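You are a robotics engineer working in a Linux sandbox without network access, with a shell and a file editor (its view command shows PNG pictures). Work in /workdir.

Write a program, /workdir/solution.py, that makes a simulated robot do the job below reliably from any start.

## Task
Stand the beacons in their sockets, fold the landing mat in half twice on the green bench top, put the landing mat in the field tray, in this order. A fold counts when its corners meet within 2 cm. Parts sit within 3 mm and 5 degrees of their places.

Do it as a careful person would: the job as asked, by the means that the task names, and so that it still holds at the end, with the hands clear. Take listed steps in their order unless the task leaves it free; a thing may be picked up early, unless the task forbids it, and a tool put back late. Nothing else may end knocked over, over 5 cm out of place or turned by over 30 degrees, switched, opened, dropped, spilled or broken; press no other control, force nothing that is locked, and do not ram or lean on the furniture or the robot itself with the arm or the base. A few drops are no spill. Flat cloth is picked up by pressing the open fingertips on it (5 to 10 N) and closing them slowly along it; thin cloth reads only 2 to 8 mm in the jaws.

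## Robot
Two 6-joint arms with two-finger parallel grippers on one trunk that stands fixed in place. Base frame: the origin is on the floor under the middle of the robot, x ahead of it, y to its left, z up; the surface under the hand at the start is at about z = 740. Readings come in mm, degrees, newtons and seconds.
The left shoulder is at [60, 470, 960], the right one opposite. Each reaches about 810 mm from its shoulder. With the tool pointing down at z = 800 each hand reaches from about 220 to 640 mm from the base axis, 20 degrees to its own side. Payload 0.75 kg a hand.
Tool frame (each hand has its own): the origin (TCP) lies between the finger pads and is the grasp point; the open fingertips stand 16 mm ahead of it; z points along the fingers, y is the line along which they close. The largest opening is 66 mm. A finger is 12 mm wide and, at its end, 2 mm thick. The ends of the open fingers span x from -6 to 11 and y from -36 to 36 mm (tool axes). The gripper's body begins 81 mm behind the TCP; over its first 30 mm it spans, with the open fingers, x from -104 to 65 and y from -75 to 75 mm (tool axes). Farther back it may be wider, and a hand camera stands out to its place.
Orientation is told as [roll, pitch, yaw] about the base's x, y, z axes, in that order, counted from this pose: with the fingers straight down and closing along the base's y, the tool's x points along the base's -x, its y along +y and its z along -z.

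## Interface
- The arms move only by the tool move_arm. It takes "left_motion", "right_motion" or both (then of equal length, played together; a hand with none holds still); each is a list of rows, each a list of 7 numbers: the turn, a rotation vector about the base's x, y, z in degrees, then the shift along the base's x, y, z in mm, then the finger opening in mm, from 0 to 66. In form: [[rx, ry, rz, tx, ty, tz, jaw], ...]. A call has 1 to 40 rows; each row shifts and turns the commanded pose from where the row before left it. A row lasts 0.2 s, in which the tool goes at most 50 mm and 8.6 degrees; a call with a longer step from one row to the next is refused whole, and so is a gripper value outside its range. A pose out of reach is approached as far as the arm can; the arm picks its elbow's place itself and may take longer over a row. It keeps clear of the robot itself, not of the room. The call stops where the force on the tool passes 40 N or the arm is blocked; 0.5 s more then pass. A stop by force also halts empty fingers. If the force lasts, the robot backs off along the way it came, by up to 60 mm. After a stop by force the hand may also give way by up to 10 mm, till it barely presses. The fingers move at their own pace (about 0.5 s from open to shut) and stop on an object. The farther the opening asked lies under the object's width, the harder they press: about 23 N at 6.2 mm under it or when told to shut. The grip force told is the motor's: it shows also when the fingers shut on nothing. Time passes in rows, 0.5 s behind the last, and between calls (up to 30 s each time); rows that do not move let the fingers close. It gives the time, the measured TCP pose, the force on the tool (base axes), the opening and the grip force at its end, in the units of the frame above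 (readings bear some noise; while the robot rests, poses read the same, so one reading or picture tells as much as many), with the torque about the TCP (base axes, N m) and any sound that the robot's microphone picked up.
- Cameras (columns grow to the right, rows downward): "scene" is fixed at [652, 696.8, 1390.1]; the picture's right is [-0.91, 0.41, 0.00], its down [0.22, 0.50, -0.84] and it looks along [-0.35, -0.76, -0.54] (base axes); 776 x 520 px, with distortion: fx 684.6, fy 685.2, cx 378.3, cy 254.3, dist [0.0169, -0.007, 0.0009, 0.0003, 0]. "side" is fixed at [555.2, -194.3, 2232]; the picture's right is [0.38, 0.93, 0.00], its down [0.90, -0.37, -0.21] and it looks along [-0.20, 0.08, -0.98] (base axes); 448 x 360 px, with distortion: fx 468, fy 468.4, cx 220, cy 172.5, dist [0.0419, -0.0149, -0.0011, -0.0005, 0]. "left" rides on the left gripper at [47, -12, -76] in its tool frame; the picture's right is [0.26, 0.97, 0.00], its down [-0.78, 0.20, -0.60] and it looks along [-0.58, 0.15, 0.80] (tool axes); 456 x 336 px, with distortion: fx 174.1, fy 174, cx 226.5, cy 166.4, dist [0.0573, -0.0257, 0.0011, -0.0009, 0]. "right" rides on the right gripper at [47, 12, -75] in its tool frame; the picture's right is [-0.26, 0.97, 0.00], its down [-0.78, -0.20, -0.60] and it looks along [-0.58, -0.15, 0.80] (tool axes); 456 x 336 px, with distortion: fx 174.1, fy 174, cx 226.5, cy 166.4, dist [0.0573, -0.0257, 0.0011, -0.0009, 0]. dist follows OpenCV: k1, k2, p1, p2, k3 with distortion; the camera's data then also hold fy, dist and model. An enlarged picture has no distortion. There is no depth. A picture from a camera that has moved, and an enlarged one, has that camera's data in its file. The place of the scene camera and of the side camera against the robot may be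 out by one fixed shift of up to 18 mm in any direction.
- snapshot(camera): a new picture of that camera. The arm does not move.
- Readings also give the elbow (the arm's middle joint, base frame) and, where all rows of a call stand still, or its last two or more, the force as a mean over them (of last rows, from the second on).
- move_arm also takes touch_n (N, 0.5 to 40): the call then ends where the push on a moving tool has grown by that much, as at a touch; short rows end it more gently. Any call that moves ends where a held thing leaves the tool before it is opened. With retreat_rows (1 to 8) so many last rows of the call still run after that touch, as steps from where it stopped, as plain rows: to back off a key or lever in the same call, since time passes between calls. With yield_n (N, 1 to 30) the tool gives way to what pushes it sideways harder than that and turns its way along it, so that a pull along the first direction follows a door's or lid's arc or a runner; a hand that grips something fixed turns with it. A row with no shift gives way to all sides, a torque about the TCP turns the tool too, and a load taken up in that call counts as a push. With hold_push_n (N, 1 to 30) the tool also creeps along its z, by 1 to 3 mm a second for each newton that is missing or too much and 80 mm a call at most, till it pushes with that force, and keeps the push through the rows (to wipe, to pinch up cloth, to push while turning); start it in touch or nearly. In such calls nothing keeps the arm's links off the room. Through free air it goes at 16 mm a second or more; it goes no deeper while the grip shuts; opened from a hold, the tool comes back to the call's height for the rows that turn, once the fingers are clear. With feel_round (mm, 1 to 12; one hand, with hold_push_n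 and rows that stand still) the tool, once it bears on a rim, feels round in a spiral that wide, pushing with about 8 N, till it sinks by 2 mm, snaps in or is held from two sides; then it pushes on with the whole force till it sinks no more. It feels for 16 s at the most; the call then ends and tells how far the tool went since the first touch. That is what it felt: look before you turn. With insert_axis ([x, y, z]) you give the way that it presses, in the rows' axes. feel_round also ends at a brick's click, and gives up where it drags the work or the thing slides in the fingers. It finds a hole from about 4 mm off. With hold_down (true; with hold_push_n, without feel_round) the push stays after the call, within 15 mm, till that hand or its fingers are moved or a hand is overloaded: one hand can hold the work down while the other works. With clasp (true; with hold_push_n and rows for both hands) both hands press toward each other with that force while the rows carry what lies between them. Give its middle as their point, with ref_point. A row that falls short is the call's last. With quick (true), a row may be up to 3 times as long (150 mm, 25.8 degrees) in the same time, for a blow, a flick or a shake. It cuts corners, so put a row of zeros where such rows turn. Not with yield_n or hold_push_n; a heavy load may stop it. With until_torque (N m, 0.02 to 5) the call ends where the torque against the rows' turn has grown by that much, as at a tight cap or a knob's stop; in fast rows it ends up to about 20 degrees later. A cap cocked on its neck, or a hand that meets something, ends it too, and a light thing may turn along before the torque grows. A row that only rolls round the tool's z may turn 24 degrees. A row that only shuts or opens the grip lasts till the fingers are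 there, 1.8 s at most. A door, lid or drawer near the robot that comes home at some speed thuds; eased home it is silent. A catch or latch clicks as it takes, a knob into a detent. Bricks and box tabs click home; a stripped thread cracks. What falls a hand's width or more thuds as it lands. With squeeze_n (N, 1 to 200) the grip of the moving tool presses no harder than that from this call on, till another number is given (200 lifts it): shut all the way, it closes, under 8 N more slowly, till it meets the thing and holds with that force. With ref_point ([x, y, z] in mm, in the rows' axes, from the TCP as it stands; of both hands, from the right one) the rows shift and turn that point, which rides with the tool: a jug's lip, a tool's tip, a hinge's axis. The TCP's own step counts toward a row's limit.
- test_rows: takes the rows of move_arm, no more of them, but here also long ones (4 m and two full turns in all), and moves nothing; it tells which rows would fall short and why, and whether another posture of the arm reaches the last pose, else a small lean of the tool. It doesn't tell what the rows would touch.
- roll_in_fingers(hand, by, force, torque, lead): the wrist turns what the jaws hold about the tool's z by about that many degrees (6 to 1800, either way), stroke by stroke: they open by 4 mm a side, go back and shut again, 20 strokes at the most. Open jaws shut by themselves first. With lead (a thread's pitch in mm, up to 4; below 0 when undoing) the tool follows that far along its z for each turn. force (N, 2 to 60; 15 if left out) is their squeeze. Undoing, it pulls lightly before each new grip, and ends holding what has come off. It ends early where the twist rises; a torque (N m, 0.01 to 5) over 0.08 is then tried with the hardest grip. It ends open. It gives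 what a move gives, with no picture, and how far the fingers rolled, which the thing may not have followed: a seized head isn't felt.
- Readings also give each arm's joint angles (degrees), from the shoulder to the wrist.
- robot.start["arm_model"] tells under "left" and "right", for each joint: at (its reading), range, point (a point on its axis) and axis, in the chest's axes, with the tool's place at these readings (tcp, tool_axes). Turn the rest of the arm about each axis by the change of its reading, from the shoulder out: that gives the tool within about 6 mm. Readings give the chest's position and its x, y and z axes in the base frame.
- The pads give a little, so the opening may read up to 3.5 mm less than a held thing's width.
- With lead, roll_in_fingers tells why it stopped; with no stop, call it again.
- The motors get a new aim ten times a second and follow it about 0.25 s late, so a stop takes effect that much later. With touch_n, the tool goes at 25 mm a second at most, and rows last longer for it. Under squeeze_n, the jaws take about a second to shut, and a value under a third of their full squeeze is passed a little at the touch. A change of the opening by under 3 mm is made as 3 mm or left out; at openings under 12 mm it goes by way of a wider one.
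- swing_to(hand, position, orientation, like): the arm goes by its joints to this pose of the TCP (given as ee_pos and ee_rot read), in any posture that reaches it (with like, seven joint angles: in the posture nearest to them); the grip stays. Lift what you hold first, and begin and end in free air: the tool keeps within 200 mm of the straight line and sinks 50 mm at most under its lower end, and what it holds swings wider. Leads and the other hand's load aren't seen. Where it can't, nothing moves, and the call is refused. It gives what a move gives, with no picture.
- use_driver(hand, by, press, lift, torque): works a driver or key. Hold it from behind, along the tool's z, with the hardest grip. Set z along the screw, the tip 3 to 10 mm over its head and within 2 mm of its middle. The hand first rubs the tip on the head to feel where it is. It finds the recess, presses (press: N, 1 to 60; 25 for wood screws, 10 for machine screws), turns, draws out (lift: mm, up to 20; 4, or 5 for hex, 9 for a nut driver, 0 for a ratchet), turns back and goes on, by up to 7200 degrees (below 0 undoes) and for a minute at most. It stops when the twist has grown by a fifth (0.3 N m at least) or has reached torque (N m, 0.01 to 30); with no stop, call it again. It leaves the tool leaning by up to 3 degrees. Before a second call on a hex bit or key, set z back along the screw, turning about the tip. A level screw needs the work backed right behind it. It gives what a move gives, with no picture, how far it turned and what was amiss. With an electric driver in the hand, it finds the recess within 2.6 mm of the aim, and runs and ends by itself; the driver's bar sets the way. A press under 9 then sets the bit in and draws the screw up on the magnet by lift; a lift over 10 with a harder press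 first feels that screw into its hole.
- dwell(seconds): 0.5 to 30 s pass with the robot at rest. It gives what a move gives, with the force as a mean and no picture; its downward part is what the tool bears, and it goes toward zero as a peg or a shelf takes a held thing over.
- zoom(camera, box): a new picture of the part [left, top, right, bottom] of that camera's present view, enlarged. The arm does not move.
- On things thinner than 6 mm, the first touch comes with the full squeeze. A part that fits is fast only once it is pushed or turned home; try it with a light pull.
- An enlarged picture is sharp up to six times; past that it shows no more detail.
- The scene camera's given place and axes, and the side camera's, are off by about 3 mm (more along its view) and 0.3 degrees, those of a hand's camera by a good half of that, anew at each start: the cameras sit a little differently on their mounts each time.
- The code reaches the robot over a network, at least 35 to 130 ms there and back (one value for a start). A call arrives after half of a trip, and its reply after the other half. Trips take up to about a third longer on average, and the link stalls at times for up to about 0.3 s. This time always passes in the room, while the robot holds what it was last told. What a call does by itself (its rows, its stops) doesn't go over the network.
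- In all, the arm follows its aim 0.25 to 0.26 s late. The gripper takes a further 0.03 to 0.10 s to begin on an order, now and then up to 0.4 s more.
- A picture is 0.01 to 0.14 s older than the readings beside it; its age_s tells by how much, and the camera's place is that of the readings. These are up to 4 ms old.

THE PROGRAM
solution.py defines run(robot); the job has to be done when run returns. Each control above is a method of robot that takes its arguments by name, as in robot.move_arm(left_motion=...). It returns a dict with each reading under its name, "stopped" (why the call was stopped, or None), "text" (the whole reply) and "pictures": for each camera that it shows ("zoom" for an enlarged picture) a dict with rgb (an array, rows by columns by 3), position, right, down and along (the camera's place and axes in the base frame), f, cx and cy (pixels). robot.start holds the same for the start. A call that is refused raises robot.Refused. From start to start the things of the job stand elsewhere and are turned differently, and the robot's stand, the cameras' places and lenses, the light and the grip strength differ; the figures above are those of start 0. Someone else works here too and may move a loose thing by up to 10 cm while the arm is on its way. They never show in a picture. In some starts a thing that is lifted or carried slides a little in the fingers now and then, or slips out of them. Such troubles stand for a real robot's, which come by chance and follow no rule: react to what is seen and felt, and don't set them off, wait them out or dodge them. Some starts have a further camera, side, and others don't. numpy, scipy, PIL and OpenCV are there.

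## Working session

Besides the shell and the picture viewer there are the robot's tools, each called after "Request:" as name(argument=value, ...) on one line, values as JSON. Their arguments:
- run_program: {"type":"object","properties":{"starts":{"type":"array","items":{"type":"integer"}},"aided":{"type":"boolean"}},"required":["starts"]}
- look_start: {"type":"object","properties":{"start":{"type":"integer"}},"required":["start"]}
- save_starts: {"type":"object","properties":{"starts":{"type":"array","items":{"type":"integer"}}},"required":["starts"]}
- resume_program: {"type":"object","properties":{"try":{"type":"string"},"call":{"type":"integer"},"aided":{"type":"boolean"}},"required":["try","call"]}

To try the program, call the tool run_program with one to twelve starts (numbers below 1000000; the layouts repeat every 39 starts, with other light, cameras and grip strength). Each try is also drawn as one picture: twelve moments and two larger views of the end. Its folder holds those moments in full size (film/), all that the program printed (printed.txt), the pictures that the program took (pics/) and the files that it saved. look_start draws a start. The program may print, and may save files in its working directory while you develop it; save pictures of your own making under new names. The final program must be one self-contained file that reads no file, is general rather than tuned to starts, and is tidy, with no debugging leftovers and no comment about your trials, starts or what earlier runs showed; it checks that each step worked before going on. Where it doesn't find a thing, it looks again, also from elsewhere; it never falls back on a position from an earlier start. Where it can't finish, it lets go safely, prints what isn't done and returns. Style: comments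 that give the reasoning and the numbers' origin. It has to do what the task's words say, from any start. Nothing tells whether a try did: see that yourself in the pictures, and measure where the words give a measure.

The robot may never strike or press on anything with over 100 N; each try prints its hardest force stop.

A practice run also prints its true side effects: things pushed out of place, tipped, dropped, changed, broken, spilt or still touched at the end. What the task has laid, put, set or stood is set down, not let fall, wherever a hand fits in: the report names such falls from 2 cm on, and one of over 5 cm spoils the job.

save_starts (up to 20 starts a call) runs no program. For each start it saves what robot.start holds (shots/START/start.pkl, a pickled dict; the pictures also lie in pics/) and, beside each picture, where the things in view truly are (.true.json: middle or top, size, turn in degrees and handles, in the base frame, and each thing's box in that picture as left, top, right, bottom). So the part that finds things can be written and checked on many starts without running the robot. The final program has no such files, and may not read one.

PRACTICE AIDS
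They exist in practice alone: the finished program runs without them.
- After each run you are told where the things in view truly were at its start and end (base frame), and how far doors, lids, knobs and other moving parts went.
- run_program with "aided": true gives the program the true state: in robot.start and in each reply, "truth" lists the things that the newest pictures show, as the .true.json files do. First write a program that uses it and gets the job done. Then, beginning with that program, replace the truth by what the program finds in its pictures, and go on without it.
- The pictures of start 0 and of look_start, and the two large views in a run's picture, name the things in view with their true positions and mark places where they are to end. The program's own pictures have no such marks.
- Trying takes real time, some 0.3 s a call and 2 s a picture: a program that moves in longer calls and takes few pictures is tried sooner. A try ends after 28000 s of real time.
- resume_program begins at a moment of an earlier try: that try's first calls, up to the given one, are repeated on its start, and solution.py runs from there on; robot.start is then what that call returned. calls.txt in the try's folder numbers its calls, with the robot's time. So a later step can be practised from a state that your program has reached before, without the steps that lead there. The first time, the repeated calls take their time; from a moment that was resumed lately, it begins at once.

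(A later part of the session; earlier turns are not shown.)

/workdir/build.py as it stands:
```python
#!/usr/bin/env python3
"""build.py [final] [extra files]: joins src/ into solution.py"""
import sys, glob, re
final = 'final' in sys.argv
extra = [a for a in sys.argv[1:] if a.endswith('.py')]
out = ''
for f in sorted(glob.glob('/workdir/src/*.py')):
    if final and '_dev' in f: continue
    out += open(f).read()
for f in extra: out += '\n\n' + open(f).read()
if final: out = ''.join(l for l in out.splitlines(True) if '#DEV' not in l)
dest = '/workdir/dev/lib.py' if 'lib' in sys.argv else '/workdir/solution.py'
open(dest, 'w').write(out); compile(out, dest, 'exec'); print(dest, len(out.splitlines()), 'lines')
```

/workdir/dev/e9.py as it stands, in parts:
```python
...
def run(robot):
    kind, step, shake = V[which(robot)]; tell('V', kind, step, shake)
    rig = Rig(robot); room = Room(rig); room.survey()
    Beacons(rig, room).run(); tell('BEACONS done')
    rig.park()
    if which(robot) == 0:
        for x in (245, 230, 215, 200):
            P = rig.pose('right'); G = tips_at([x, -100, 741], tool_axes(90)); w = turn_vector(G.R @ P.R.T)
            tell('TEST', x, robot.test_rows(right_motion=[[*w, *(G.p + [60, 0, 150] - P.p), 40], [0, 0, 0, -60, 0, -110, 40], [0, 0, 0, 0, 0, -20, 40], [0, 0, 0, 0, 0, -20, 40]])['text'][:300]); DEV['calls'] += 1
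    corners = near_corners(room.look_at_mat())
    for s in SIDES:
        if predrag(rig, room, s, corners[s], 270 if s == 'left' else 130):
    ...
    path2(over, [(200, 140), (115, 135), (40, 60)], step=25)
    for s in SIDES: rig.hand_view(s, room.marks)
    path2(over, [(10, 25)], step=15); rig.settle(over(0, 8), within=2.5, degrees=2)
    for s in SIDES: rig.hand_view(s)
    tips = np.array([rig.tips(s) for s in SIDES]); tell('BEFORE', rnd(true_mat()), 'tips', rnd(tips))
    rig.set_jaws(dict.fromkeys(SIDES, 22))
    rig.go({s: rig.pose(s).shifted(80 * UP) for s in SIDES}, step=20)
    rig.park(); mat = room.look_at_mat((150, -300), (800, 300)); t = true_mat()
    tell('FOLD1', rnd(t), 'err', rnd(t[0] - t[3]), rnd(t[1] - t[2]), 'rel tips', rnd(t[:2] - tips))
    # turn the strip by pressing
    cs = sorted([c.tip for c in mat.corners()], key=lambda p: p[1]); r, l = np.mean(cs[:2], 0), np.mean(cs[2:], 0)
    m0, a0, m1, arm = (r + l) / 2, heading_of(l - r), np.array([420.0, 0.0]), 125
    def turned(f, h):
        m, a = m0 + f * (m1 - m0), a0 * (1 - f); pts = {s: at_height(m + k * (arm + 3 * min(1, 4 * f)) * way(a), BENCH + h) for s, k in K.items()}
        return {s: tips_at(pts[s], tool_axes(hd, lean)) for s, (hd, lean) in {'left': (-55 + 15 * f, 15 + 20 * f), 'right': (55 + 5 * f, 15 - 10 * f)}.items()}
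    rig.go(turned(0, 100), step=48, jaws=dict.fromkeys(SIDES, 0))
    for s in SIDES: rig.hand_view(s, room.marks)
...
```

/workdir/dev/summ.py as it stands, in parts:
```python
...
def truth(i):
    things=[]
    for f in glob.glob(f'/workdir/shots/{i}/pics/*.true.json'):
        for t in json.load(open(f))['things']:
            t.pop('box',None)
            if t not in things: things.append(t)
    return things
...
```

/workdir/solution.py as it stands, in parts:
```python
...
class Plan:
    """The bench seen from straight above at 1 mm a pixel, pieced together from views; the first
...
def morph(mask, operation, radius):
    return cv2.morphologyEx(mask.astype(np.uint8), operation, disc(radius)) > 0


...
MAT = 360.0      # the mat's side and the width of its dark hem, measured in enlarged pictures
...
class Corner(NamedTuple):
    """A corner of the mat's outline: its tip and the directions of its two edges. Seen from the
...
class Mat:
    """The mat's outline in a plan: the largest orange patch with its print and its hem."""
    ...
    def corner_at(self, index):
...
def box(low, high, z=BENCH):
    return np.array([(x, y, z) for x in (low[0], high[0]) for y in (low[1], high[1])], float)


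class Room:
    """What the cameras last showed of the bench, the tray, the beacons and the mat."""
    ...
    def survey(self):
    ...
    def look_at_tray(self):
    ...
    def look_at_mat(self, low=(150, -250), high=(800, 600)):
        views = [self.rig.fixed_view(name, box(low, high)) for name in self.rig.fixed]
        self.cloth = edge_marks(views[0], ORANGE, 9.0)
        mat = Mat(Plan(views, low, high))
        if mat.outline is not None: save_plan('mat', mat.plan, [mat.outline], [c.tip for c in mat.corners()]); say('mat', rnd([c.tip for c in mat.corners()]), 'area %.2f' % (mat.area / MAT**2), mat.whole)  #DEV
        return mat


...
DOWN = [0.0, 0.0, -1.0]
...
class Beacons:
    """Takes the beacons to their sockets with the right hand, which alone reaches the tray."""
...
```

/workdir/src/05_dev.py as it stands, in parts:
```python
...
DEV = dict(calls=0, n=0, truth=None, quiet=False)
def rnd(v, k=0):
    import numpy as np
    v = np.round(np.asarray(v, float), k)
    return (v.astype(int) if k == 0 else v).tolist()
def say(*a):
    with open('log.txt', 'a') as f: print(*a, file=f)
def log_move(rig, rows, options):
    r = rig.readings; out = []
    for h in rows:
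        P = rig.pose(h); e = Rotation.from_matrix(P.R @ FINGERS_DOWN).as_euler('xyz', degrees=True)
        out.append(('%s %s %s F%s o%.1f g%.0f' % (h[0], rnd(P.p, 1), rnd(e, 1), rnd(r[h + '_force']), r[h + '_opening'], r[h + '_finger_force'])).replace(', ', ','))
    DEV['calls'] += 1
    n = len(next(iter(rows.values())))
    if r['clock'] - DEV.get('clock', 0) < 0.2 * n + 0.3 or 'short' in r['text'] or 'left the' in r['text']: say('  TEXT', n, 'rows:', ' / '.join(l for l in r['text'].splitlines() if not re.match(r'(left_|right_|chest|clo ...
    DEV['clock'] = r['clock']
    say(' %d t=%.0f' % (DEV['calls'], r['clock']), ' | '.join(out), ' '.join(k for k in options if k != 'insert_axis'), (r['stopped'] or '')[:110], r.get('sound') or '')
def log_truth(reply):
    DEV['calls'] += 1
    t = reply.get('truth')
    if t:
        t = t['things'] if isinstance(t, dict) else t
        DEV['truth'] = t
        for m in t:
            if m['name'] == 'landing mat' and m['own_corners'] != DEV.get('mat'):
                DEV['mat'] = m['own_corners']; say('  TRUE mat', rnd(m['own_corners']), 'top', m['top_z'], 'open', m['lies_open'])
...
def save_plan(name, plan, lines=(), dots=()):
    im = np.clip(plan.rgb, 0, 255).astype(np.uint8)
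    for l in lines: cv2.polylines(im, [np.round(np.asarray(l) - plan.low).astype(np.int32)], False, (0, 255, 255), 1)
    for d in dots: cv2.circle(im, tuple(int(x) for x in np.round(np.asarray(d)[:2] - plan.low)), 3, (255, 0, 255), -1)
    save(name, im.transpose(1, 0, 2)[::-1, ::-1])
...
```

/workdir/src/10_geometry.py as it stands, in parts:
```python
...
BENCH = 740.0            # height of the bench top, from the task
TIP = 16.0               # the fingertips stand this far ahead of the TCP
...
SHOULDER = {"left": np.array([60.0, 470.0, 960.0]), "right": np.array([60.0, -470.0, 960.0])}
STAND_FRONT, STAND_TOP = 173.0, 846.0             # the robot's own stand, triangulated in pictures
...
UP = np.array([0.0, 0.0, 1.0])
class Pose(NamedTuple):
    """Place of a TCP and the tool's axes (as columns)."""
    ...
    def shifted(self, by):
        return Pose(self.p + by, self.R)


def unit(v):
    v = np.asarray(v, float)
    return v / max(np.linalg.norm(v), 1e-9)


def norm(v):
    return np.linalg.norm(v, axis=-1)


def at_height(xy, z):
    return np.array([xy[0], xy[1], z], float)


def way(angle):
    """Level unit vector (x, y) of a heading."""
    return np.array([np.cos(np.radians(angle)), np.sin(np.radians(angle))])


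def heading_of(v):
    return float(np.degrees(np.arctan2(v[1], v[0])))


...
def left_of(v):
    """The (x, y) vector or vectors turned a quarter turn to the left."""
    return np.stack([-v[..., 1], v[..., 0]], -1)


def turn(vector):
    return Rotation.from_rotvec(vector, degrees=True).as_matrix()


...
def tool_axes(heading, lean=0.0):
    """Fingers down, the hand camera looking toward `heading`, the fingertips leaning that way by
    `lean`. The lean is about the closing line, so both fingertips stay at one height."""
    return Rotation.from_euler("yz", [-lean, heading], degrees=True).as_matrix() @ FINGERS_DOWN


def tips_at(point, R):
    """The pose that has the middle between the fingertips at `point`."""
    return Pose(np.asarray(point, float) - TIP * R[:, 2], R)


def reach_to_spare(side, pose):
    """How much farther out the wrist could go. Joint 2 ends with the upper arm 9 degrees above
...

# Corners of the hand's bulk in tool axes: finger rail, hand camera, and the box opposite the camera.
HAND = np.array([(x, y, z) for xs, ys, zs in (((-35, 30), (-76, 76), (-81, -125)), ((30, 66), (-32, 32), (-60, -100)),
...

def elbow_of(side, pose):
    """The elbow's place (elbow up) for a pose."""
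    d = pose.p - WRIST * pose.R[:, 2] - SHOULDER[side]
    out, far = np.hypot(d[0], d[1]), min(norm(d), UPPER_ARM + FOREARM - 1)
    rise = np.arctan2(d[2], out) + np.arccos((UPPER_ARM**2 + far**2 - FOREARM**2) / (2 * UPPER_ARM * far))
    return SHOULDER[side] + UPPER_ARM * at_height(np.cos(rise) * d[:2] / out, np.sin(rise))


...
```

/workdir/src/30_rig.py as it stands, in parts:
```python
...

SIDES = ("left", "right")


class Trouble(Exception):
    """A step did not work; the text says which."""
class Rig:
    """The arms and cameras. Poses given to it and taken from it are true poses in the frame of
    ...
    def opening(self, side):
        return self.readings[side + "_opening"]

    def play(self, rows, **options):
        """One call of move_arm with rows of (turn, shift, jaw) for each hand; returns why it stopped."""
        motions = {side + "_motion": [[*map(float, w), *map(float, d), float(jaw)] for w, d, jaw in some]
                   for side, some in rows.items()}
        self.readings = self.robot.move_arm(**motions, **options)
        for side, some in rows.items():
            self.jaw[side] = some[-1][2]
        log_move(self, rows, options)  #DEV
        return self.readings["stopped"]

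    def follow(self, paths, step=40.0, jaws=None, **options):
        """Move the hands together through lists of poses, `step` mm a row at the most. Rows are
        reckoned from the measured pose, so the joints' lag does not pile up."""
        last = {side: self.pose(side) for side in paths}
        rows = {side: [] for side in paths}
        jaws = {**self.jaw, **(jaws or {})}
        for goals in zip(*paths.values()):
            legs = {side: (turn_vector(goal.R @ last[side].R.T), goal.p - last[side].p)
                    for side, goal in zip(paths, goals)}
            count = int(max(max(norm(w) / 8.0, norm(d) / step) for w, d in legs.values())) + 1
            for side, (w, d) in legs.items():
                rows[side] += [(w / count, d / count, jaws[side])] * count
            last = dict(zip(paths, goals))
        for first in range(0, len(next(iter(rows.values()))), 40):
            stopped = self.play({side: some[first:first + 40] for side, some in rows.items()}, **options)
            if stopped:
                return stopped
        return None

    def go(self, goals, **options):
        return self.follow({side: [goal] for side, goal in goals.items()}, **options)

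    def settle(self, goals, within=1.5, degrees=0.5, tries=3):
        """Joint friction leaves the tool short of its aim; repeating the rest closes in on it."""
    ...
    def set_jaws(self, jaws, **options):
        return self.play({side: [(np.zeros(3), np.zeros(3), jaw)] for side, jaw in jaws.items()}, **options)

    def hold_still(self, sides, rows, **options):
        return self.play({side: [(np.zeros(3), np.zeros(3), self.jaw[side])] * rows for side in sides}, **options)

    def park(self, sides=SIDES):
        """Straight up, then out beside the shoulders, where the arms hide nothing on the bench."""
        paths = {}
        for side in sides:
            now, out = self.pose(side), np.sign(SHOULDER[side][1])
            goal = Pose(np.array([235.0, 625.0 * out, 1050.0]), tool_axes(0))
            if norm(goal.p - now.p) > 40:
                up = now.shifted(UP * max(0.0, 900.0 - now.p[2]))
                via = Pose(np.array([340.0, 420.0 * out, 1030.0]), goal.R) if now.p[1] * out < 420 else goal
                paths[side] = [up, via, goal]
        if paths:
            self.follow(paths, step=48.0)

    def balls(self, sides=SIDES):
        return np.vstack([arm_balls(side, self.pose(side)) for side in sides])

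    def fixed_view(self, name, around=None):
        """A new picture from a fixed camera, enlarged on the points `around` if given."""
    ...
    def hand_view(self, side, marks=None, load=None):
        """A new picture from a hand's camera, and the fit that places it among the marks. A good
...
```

```bash
cd /workdir
python3 - <<'EOF'
import re
p='/workdir/src/10_geometry.py'; s=open(p).read()
old=s[s.index("# Corners of the hand's bulk"):s.index("def elbow_of")]
new='''def reaching(side, point, R):
    """The pose with the fingertips at `point` and the axes R, tipped away from the shoulder by as
    little as brings it well within reach."""
    axis = at_height(-left_of(unit(point[:2] - SHOULDER[side][:2])), 0)
    poses = [tips_at(point, turn(tilt * axis) @ R) for tilt in range(0, 57, 4)]
    return next((pose for pose in poses if reach_to_spare(side, pose) > 20), poses[-1])


# The hand's bulk as boxes in tool axes: finger rail, hand camera, the housing opposite it, wrist.
HAND_BOXES = np.array([[(-35, -76, -125), (30, 76, -81)], [(30, -32, -100), (66, 32, -60)],
                       [(-104, -28, -150), (-35, 28, -81)], [(-40, -45, -230), (40, 45, -125)]], float)
HAND = np.array([corner for low, high in HAND_BOXES for corner in itertools.product(*zip(low, high))])


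def stand_clearance(pose):
    corners = pose.p + HAND @ pose.R.T
    return np.maximum(corners[:, 0] - STAND_FRONT, corners[:, 2] - STAND_TOP).min()


def gap_between(a, b):
    """The gap between two hands that stand in a row along their x axes, whatever their offset sideways."""
    def one_way(a, b):
        corners = ((a.p + HAND @ a.R.T - b.p) @ b.R)[:, None, ::2]
        return norm(corners - np.clip(corners, HAND_BOXES[:, 0, ::2], HAND_BOXES[:, 1, ::2])).min()
    return min(one_way(a, b), one_way(b, a))


'''
s=s.replace(old,new); open(p,'w').write(s)

p='/workdir/src/30_rig.py'; s=open(p).read()
old=s[s.index('        log_move(self, rows, options)  #DEV'):s.index('    def follow')]
new='''        log_move(self, rows, options)  #DEV
        return self.readings["stopped"] or (LOST if LOST in self.readings["text"] else None)

'''
s=s.replace(old,new)
s=s.replace('SIDES = ("left", "right")\n','SIDES = ("left", "right")\nLOST = "the held thing left the tool"      # a reason for which the robot ends a call\n')
old=s[s.index('    def park'):s.index('    def balls')]
new='''    def lift(self, sides, by, step=25.0):
        """Straight up. The call ends early when something comes off the fingers, so go on then."""
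        goals = {side: self.pose(side).shifted(by * UP) for side in sides}
        for _ in range(3):
            if not self.go(goals, step=step):
                break

    def park(self, sides=SIDES):
        """Straight up, then out beside the shoulders, where the arms hide nothing on the bench."""
        for _ in range(3):
            paths = {}
            for side in sides:
                now, out = self.pose(side), np.sign(SHOULDER[side][1])
                goal = Pose(np.array([235.0, 625.0 * out, 1050.0]), tool_axes(0))
                if norm(goal.p - now.p) > 40:
                    up = now.shifted(UP * max(0.0, 900.0 - now.p[2]))
                    via = Pose(np.array([340.0, 420.0 * out, 1030.0]), goal.R) if now.p[1] * out < 420 else goal
                    paths[side] = [up, via, goal]
            if not paths or not self.follow(paths, step=48.0):
                break

'''
s=s.replace(old,new); open(p,'w').write(s)

p='/workdir/src/05_dev.py'; s=open(p).read()
s+='''def own():
    """True corners in the program's frame."""
    t = np.array(DEV['mat'], float); (y0, d0), (y1, d1) = DEV['frame']
    t[:, :2] += d0 + np.outer((t[:, 1] - y0) / (y1 - y0), d1 - d0); t[:, 2] -= 740
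    return t
def set_frame(room, mat):
    ty = min((-445, -495, -545), key=lambda y: abs(y - room.tray.origin[1])); c0 = np.array(DEV['mat'][0][:2])
    seen = min((c.tip for c in mat.corners()), key=lambda p: np.linalg.norm(p - c0)); d0 = room.tray.origin - [273, ty]
    DEV['frame'] = (ty, d0), (c0[1], (seen - c0 + d0) / 2 if np.linalg.norm(seen - c0 - d0) < 14 else d0); say('frame', rnd(d0), rnd(seen - c0))
def keep(tag, rig, views, **extra):
    DEV['k'] = DEV.get('k', 0) + 1
    d = dict(views=[{k: v for k, v in w.__dict__.items() if k not in ('smooth', 'masks', 'levels')} for w in views], own=own() if 'frame' in DEV and 'mat' in DEV else None,
             tips={s: rig.tips(s) for s in SIDES}, R={s: rig.pose(s).R for s in SIDES}, **extra)
    pickle.dump(d, open('k%02d_%s.pkl' % (DEV['k'], tag), 'wb'))
def spread(t): return max(np.linalg.norm(p - q) for p in t for q in t)
'''
open(p,'w').write(s)
EOF
cat > dev/e12.py <<'EOF'
Z3 = np.zeros(3)
PINCH_JAWS, OUTSIDE, INSET = 42.0, 4.0, 12.0
K = dict(zip(SIDES, (1, -1)))
LAY = {0: [235, 317], 1: [301, 219], 2: [263, 219], 3: [249, 216], 4: [242, 228], 5: [283, 242], 6: [208, 274], 7: [300, 297], 8: [257, 231], 9: [269, 239], 10: [345, 335], 11: [281, 293], 12: [201, 255], 13: [211, 231], 14: [307, 235], 15: [272, 247], 16: [251, 296], 17: [324, 262], 18: [315, 384], 19: [282, 221], 20: [311, 267], 21: [257, 369], 22: [222, 349], 23: [212, 223], 24: [341, 282], 25: [266, 253], 26: [334, 302], 27: [250, 227], 28: [202, 240], 29: [334, 375], 30: [252, 274], 31: [259, 214], 32: [218, 221], 33: [268, 329], 34: [344, 340], 35: [261, 271], 36: [222, 293], 37: [350, 337], 38: [238, 198]}
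def which(robot):
    t = robot.start['truth']; t = t['things'] if isinstance(t, dict) else t
    c = np.array([m for m in t if m['name'] == 'landing mat'][0]['own_corners'])[0, :2]
    return min(LAY, key=lambda k: norm(c - LAY[k]))
class Hold(NamedTuple):
    edge: np.ndarray
    inward: np.ndarray
    heading: float
    lean: float = 0.0
    jaws: float = PINCH_JAWS
    def pose(self, height=0.0):
        return tips_at(at_height(self.edge + (self.jaws / 2 - OUTSIDE) * self.inward, BENCH + 1 + height), tool_axes(self.heading, self.lean))
def upright(side, hold):
    return min((hold._replace(lean=l) for l in range(-30, 46, 5)), key=lambda h: abs(h.lean) + 20 * max(0, 18 - reach_to_spare(side, h.pose())))
def corner_near(view, guess, radius=60):
    mat = Mat(Plan([view], guess.tip - 120, guess.tip + 120))
    if mat.outline is None: return guess
    near = norm(mat.outline - guess.tip) < radius
    if not near.any(): return guess
    c = mat.corner_at(int(np.where(near, -mat.outline @ guess.inward, -1e9).argmax()))
    save_plan('corner', mat.plan, [mat.outline, [c.tip + 40 * c.port, c.tip, c.tip + 40 * c.starboard]], [guess.tip])
    say('  corner d%d' % DEV['n'], rnd(c.tip), 'was', rnd(guess.tip), 'angle', rnd(np.degrees(np.arccos(c.port @ c.starboard))))
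    return c
def corner_hold(side, c):
    k = K[side]; hi = heading_of(c.inward)
    return upright(side, Hold(c.tip + INSET * way(hi - 45 * k), way(hi + 45 * k), hi - 45 * k))
def edge_near(view, hold):
    plan = Plan([view], hold.edge - 110, hold.edge + 110); mat = Mat(plan)
    if mat.outline is None: return hold
    d = mat.outline - hold.edge
    ok = (np.abs(d @ left_of(hold.inward)) < 9) & (np.abs(d @ hold.inward) < 25) & (plan.at(morph(plan.known, cv2.MORPH_ERODE, 3), mat.outline) > 0.5)
    save_plan('edge', plan, [mat.outline], [hold.edge])
    if ok.sum() < 8: return hold
    off = np.percentile(d[ok] @ hold.inward, 20); say('  edge d%d off %.1f' % (DEV['n'], off))
    return hold._replace(edge=hold.edge + off * hold.inward)
def squeeze(rig, room, holds, refine):
    sides = list(holds); up = lambda h: {s: holds[s].pose(h) for s in sides}
    rig.go(up(80), step=48.0, jaws={s: holds[s].jaws for s in sides}, squeeze_n=20)
    for s in sides: holds[s] = refine(s, rig.hand_view(s, room.marks)[0])
    rig.go(up(35)); rig.go(up(17))
    for s in sides: rig.hand_view(s, room.marks)
    rig.settle(up(12), within=2.0, degrees=0.5, tries=3)
    rig.hold_still(sides, 8, hold_push_n=9, hold_down=True, insert_axis=DOWN)
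    rig.play({s: [(Z3, Z3, 0)] * 2 for s in sides}, hold_push_n=9, insert_axis=DOWN)
    return {s: rig.pose(s) for s in sides}
def pinch(rig, room, holds, refine):
    sides = list(holds); at = squeeze(rig, room, holds, refine)
    weak = [s for s in sides if rig.readings[s + '_finger_force'] < 12]
    if weak: rig.play({s: [(Z3, Z3, 3.5), (Z3, Z3, 0)] for s in weak})
    rig.lift(sides, 35, 12.0)
    say('PINCH', {s: rig.opening(s) for s in sides})
    return {s: at[s].p + TIP * at[s].R[:, 2] for s in sides if rig.opening(s) > 0.9}
def predrag(rig, room, side, c, far):
    hold = corner_hold(side, c); need = 12 - stand_clearance(hold.pose())
    if need < 4: return False
    need = max(need, 262 - c.tip[0])
    point = at_height(hold.edge + far * hold.inward + 25 * way(hold.heading), BENCH + 1); end = point + [need + 10, 0, 0]
    hd = heading_of(point - SHOULDER[side]); pose = tips_at(point, reaching(side, end, tool_axes(hd)).R)
    rig.go({side: pose.shifted(100 * UP)}, step=48.0, jaws={side: 20}); rig.hand_view(side, room.marks)
    rig.go({side: pose.shifted(45 * UP)}); rig.go({side: pose.shifted(16 * UP)})
    rig.hold_still([side], 8, hold_push_n=4, insert_axis=DOWN)
    rig.go({side: rig.pose(side).shifted(end - point)}, step=10.0, hold_push_n=4, insert_axis=DOWN)
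    rig.lift([side], 85, 30.0)
    say('PREDRAG', side, rnd(need), rnd(c.tip))
    return True
def shots(rig, tag, low, high, hands=(), marks=None, **extra):
    views = [rig.fixed_view(n, box(low, high)) for n in rig.fixed] + [rig.hand_view(s, marks)[0] for s in hands]
    keep(tag, rig, views, **extra); return views
def near_corners(mat):
    cs = sorted(mat.corners(), key=lambda c: c.tip[0])[:2]; cs.sort(key=lambda c: -c.tip[1])
    return dict(zip(SIDES, cs))
def square(tip, inward): return Corner(np.array(tip[:2], float), way(heading_of(inward) + 45), way(heading_of(inward) - 45))
def holding(rig):
    lost = [s for s in SIDES if rig.opening(s) < 0.9]
    if lost: raise Trouble('lost ' + str(lost))
def fold_over(rig, room, corners, offsets, axes, longest, flop, width, tag, truth):
    """corners: target corners; offsets: held corner's distance outward from the tips."""
    def over(d, h):
        a, b = (corners[s].tip for s in SIDES); along = unit(a - b)
        back = left_of(along) * np.sign(left_of(along) @ corners['left'].inward + left_of(along) @ corners['right'].inward)
        extra = max(0.0, norm(a - b) - offsets['left'] - offsets['right'] - longest) / 2
        return {s: reaching(s, at_height(corners[s].tip - K[s] * (offsets[s] + extra) * along + (d + flop) * back, BENCH + h), axes(s, along)) for s in SIDES}
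    def path(pts, **kw):
        rig.follow({s: [over(*p)[s] for p in pts] for s in SIDES}, **kw); holding(rig)
    r = width - 14; arc = lambda a: (width - r * np.cos(np.radians(a)), r * np.sin(np.radians(a)))
    for pts in ([arc(105), arc(80)], [arc(50)]):
        path(pts, step=25)
        views = {s: rig.hand_view(s, room.marks)[0] for s in SIDES}
        keep(tag + 'look', rig, list(views.values()), guess={s: tuple(corners[s]) for s in SIDES})
        for s in SIDES:
            c = corner_near(views[s], corners[s], 45); t = truth(s)
            say('AIM', tag, s, 'seen-true', rnd(c.tip - t) if t is not None else None)
            corners[s] = square(c.tip if t is None or norm(c.tip - t) < 14 else t, corners[s].inward)
    path([arc(28), (8, 28)], step=18); rig.settle(over(0, 8), within=2.5, degrees=2); holding(rig)
    keep(tag + 'before', rig, [rig.hand_view(s)[0] for s in SIDES])
    tips = np.array([rig.tips(s) for s in SIDES]) - [0, 0, 740]; say(tag + 'BEFORE', rnd(own()), 'tips', rnd(tips), 'aim', rnd([corners[s].tip for s in SIDES]), 'off', rnd(list(offsets.values())))
    rig.set_jaws(dict.fromkeys(SIDES, 20))
    rig.lift(SIDES, 80, 20.0)
    keep(tag + 'above', rig, [rig.hand_view(s)[0] for s in SIDES])
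    rig.park()
    return tips
def run(robot):
    try: job(robot)
    except Trouble as t: say('GAVE UP', t); print('GAVE UP', t)
def job(robot):
    n = which(robot); DEV['quiet'] = True
    rig = Rig(robot); room = Room(rig); room.survey(); set_frame(room, room.look_at_mat())
    Beacons(rig, room).run(); say('BEACONS done')
    rig.park()
    corners = near_corners(room.look_at_mat())
    for s in SIDES:
        if predrag(rig, room, s, corners[s], 270 if s == 'left' else 130):
            rig.park(); corners = near_corners(room.look_at_mat())
    def refine(s, view):
        corners[s] = corner_near(view, corners[s]); return corner_hold(s, corners[s])
    got = {}
    for attempt in range(3):
        got.update(pinch(rig, room, {s: corner_hold(s, corners[s]) for s in SIDES if s not in got}, refine))
        room.cloth = room.cloth[:0]
        if len(got) == 2: break
    holding(rig)
    offsets = {s: (got[s][:2] - corners[s].tip) @ way(corner_hold(s, corners[s]).heading) for s in SIDES}
    yc = 80; longest = MAT - sum(offsets.values()) - 3
    def both(x, h, slack=0): return {s: reaching(s, np.array([x, yc + k * (longest - slack) / 2, BENCH + h]), tool_axes(-90 * k)) for s, k in K.items()}
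    def path(pts, **kw): rig.follow({s: [both(*p)[s] for p in pts] for s in SIDES}, **kw); holding(rig)
    rig.go({s: rig.pose(s).shifted([30, 0, 130]) for s in SIDES}, step=30)
    def drape(kind):
        path([(380, 300, 20), (330, 385, 10), (350 if kind == 2 else 255, 380)], step=30); rig.hold_still(SIDES, 6)
        rig.fixed_view('side', box((200, -200), (400, 300))); say('HANG', rnd(own()), rnd([rig.tips(s) for s in SIDES]))
        if kind == 0: path([(315, 345), (485, 170), (560, 125)], step=100, quick=True)
        if kind == 1: path([(345, 295), (445, 195), (560, 125)], step=150, quick=True)
        if kind == 2: path([(300, 380), (250, 375), (320, 315), (410, 230), (500, 160), (560, 125)], step=150, quick=True)
        rig.hold_still(SIDES, 2)
        shots(rig, 'drape%d' % kind, (220, -160), (520, 320), SIDES, room.marks); t = own()
        ok = norm(t[2] - t[3]) > 338 and t[2:, 2].max() < 16 and abs(t[2, 0] - t[3, 0]) < 30
        say('LAID', kind, 'OK' if ok else 'BAD', rnd(t[2:]), 'spacing', rnd(norm(t[2] - t[3])), 'sides', rnd([norm(t[1] - t[2]), norm(t[0] - t[3])]))
        return ok
    for j in range(5):
        if drape((n + j) % 3) and j >= 2: break
    for _ in range(2):
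        t = own(); need = 300 - t[2:, 0].min()
        if need < 6: break
        x = rig.tips('left')[0]; path([(x + need + 15, 110)], step=20); rig.fixed_view('side', box((200, -200), (400, 300))); say('PULLED', rnd(own()[2:]))
    t = own(); corners = {'left': square(t[3], [1, -1]), 'right': square(t[2], [1, 1])}
    tips = fold_over(rig, room, corners, offsets, lambda s, along: tool_axes(heading_of(-K[s] * along)), longest, 8, 160, 'F1', lambda s: own()[3 if s == 'left' else 2, :2])
    mat = room.look_at_mat((220, -200), (600, 340)); shots(rig, 'fold1', (240, -140), (520, 300)); t = own()
    say('FOLD1', rnd(t), 'err', rnd(t[0] - t[3]), rnd(t[1] - t[2]), 'rel tips', rnd(t[:2] - tips))
    # fold 2
    cs = sorted(mat.corners(), key=lambda c: c.tip[1]); right, left = (sorted(c, key=lambda c: c.tip[0]) for c in (cs[:2], cs[2:]))
    inward = unit(left[0].tip + left[1].tip - right[0].tip - right[1].tip); across = -left_of(inward); hd = heading_of(across)
    inner = max(t[1, :2] @ across, t[2, :2] @ across) - right[0].tip @ across
    ends = {'left': right[0].tip + (np.clip(inner, 0, 14) + INSET - 2) * across, 'right': right[1].tip - (INSET + 2) * across}
    for lean in range(20, 46, 2):
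        holds = {'left': Hold(ends['left'], inward, hd, lean), 'right': Hold(ends['right'], inward, hd, -(lean - 20) / 2)}
        gap = gap_between(holds['left'].pose(), holds['right'].pose())
        if gap > 24: break
    say('F2 holds', rnd(list(ends.values())), lean, 'gap', rnd(gap), 'spare', rnd([reach_to_spare(s, holds[s].pose()) for s in SIDES]), 'stand', rnd(stand_clearance(holds['left'].pose())))
    rig.go({s: holds[s].pose(130).shifted([0, 90 * K[s], 0]) for s in SIDES}, step=48.0)
    got = {}
    for attempt in range(2):
        some = {s: holds[s] for s in SIDES if s not in got}
        got.update(pinch(rig, room, some, lambda s, view: edge_near(view, some[s])))
        if len(got) == 2: break
    holding(rig); room.cloth = room.cloth[:0]
    offsets = {'left': (got['left'][:2] - (t[1, :2] + t[2, :2]) / 2) @ across, 'right': (right[1].tip - got['right'][:2]) @ across}
    longest = norm(got['left'] - got['right'])
    axes = lambda s, along: tool_axes(heading_of(-along), holds[s].lean)
    def pair(y, h):
        x = max(got['left'][0], 315)
        poses = {s: reaching(s, np.array([x + (s == 'right') * longest, y, BENCH + h]), axes(s, np.array([-1.0, 0]))) for s in SIDES}
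        return poses
    def path2(pts, **kw): rig.follow({s: [pair(*p)[s] for p in pts] for s in SIDES}, **kw); holding(rig)
    y0 = got['left'][1]
    path2([(y0 - 10, 80), (-165, 170)], step=20); shots(rig, 'dragged', (240, -200), (520, 200)); say('DRAGGED', rnd(own()))
    path2([(-165, 135)], step=15); rig.fixed_view('side', box((200, -200), (400, 300)))
    t = own(); end = (t[0, :2] + t[3, :2]) / 2
    corners = {'left': square(end, [1, -1]), 'right': square(end + [norm(left[0].tip - left[1].tip), 0], [-1, -1])}
    tips = fold_over(rig, room, corners, offsets, axes, longest, 15, 158, 'F2', lambda s: (own()[0, :2] + own()[3, :2]) / 2 if s == 'left' else None)
    mat = room.look_at_mat((220, -220), (560, 180)); shots(rig, 'fold2', (270, -150), (500, 100)); t = own()
    say('FOLD2', rnd(t), 'spread', rnd(spread(t)), 'rel tips', rnd(t[1:3] - tips[0]))
    # gather
    cs = sorted(mat.corners(), key=lambda c: c.tip[1]); spine, free = (np.mean([c.tip for c in some], 0) for some in (cs[:2], cs[2:]))
    ey = unit(spine - free); ex = left_of(ey)
    for inward, other in ((ex, ey), (ey, ex))[::1 if n % 2 else -1]:
        t = own()[:, :2]; a, b = t @ inward, t @ other
        hold = Hold(a.min() * inward + (b.max() + 5) * other, inward, heading_of(other), 0, float(np.clip(np.ptp(a) + OUTSIDE + 14, 22, 60)))
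        squeeze(rig, room, {'left': hold}, lambda s, view: keep('gather', rig, [view]) or hold)
        o = rig.opening('left'); rig.go({'left': rig.pose('left').shifted(4 * UP)}); rig.set_jaws({'left': 14}); rig.lift(['left'], 70, 20.0)
        rig.park(); room.look_at_mat((220, -220), (560, 180)); shots(rig, 'gathered', (270, -150), (500, 100)); t = own()
        say('GATHER', rnd(inward, 1), 'jaws', rnd(hold.jaws), 'o', o, rnd(t), 'spread', rnd(spread(t)))
    # carry
    mat = room.look_at_mat((220, -220), (560, 180)); cs = sorted(mat.corners(), key=lambda c: c.tip[1]); spine, free = (np.mean([c.tip for c in some], 0) for some in (cs[:2], cs[2:]))
    inward = unit(free - spine); hold = Hold(spine, inward, heading_of(-left_of(inward))); depth = norm(free - spine)
    for attempt in range(2):
        got = pinch(rig, room, {'right': hold}, lambda s, view: edge_near(view, hold))
        if got: break
    else: raise Trouble('spine')
    room.cloth = room.cloth[:0]; room.look_at_tray(); tray = room.tray; side = left_of(tray.ahead); R = tool_axes(heading_of(tray.ahead))
    at = lambda along, h: {'right': tips_at(at_height(tray.middle + along * side, BENCH + h), R)}
    H = (45, 60)[n % 2]; reach = (depth - 38) / 2 + 12
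    rig.follow({'right': [at(a, h)['right'] for a, h in ((215, H), (150, H), (0, H), (-reach + 15, 35))]}, step=15)
    rig.settle(at(-reach - 12, 14), within=3, degrees=2)
    say('CARRIED', rig.opening('right')); rig.set_jaws({'right': 20}); rig.lift(['right'], 80, 20.0)
    rig.go({'right': Pose(np.array([300.0, -150, 1050]), tool_axes(0))}, step=48.0)
    shots(rig, 'end', tray.middle - 140, tray.middle + 140); t = own()
    say('END', rnd(t), 'spread', rnd(spread(t)), 'tray', rnd(tray.middle))
EOF
./build.py dev/e12.py && python3 - <<'EOF'
import sys; sys.path.insert(0,'/workdir')
import importlib.util, numpy as np
src=open('/workdir/solution.py').read(); g={}; exec(src,g); globals().update(g)
for sp in (110,120,130,140):
  for lean in range(20,46,2):
    a=Hold(np.array([312.,-100]),np.array([0,1.]),0,lean); b=Hold(np.array([312.+sp,-100]),np.array([0,1.]),0,-(lean-20)/2)
    gap=gap_between(a.pose(),b.pose())
    if gap>24: break
  print(sp,lean,gap,reach_to_spare('left',a.pose()),reach_to_spare('right',b.pose()),stand_clearance(a.pose()))
  for y,h in ((-165,170),(-165,135),(-70,140),(50,8)):
    A=reaching('left',np.array([315.,y,740+h]),a.pose().R); B=reaching('right',np.array([315.+sp,y,740+h]),b.pose().R)
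    print('   ',y,h,rnd(A.R[:,2],2),rnd(B.R[:,2],2),rnd(gap_between(A,B)),rnd(stand_clearance(A)))
EOF
```

```text
/workdir/solution.py 1308 lines
110 32 24.820417807542015 19.312876303853784 50.90978191754775 21.55819100262414
    -165 170 [0.67, -0.35, -0.66] [-0.1, 0.0, -0.99] 42 59
    -165 135 [0.65, -0.3, -0.69] [-0.1, 0.0, -0.99] 40 43
    -70 140 [0.53, 0.0, -0.85] [-0.1, 0.0, -0.99] 25 63
    50 8 [0.53, 0.0, -0.85] [0.09, 0.28, -0.96] 14 25
120 30 27.120001730548186 18.920359173221584 46.65590503893961 23.842323350227048
    -165 170 [0.64, -0.36, -0.68] [-0.09, 0.0, -1.0] 45 62
    -165 135 [0.63, -0.31, -0.72] [-0.09, 0.0, -1.0] 43 44
    -70 140 [0.5, 0.0, -0.87] [-0.09, 0.0, -1.0] 27 67
    50 8 [0.5, 0.0, -0.87] [0.15, 0.33, -0.93] 13 27
130 28 29.569878080396172 18.30537171230759 42.35216993589955 26.26675758814747
    -165 170 [0.62, -0.37, -0.7] [-0.07, 0.0, -1.0] 49 66
    -165 135 [0.6, -0.32, -0.74] [-0.07, 0.0, -1.0] 46 45
    -70 140 [0.47, 0.0, -0.88] [-0.07, 0.0, -1.0] 30 70
    50 8 [0.47, 0.0, -0.88] [0.17, 0.33, -0.93] 14 29
140 24 25.856854515482667 16.432042664868106 40.68664866903487 31.524549198795512
    -165 170 [0.56, -0.38, -0.74] [-0.03, 0.0, -1.0] 45 72
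    -165 135 [0.56, -0.38, -0.74] [-0.03, 0.0, -1.0] 45 46
    -70 140 [0.41, 0.0, -0.91] [-0.03, 0.0, -1.0] 26 77
    50 8 [0.41, 0.0, -0.91] [0.21, 0.33, -0.92] 13 35
```

```bash
cd /workdir && python3 - <<'EOF'
p='/workdir/src/10_geometry.py'; s=open(p).read()
old=s[s.index("def reaching"):s.index("    poses = [tips_at(point, turn(tilt")]
new='''def reaching(side, point, R, sideways=False):
    """The pose with the fingertips at `point` and the axes R, tipped away from the shoulder (or
    only along y) by as little as brings it well within reach."""
    axis = at_height(-left_of(unit((point - SHOULDER[side])[:2] * [not sideways, 1])), 0)
'''
s=s.replace(old,new); open(p,'w').write(s)
p='/workdir/dev/e12.py'; s=open(p).read()
s=s.replace("BENCH + h), axes(s, along)) for s in SIDES}","BENCH + h), axes(s, along), tag == 'F2' and s == 'right') for s in SIDES}")
open(p,'w').write(s)
EOF
./build.py dev/e12.py
```

```text
/workdir/solution.py 1308 lines
```

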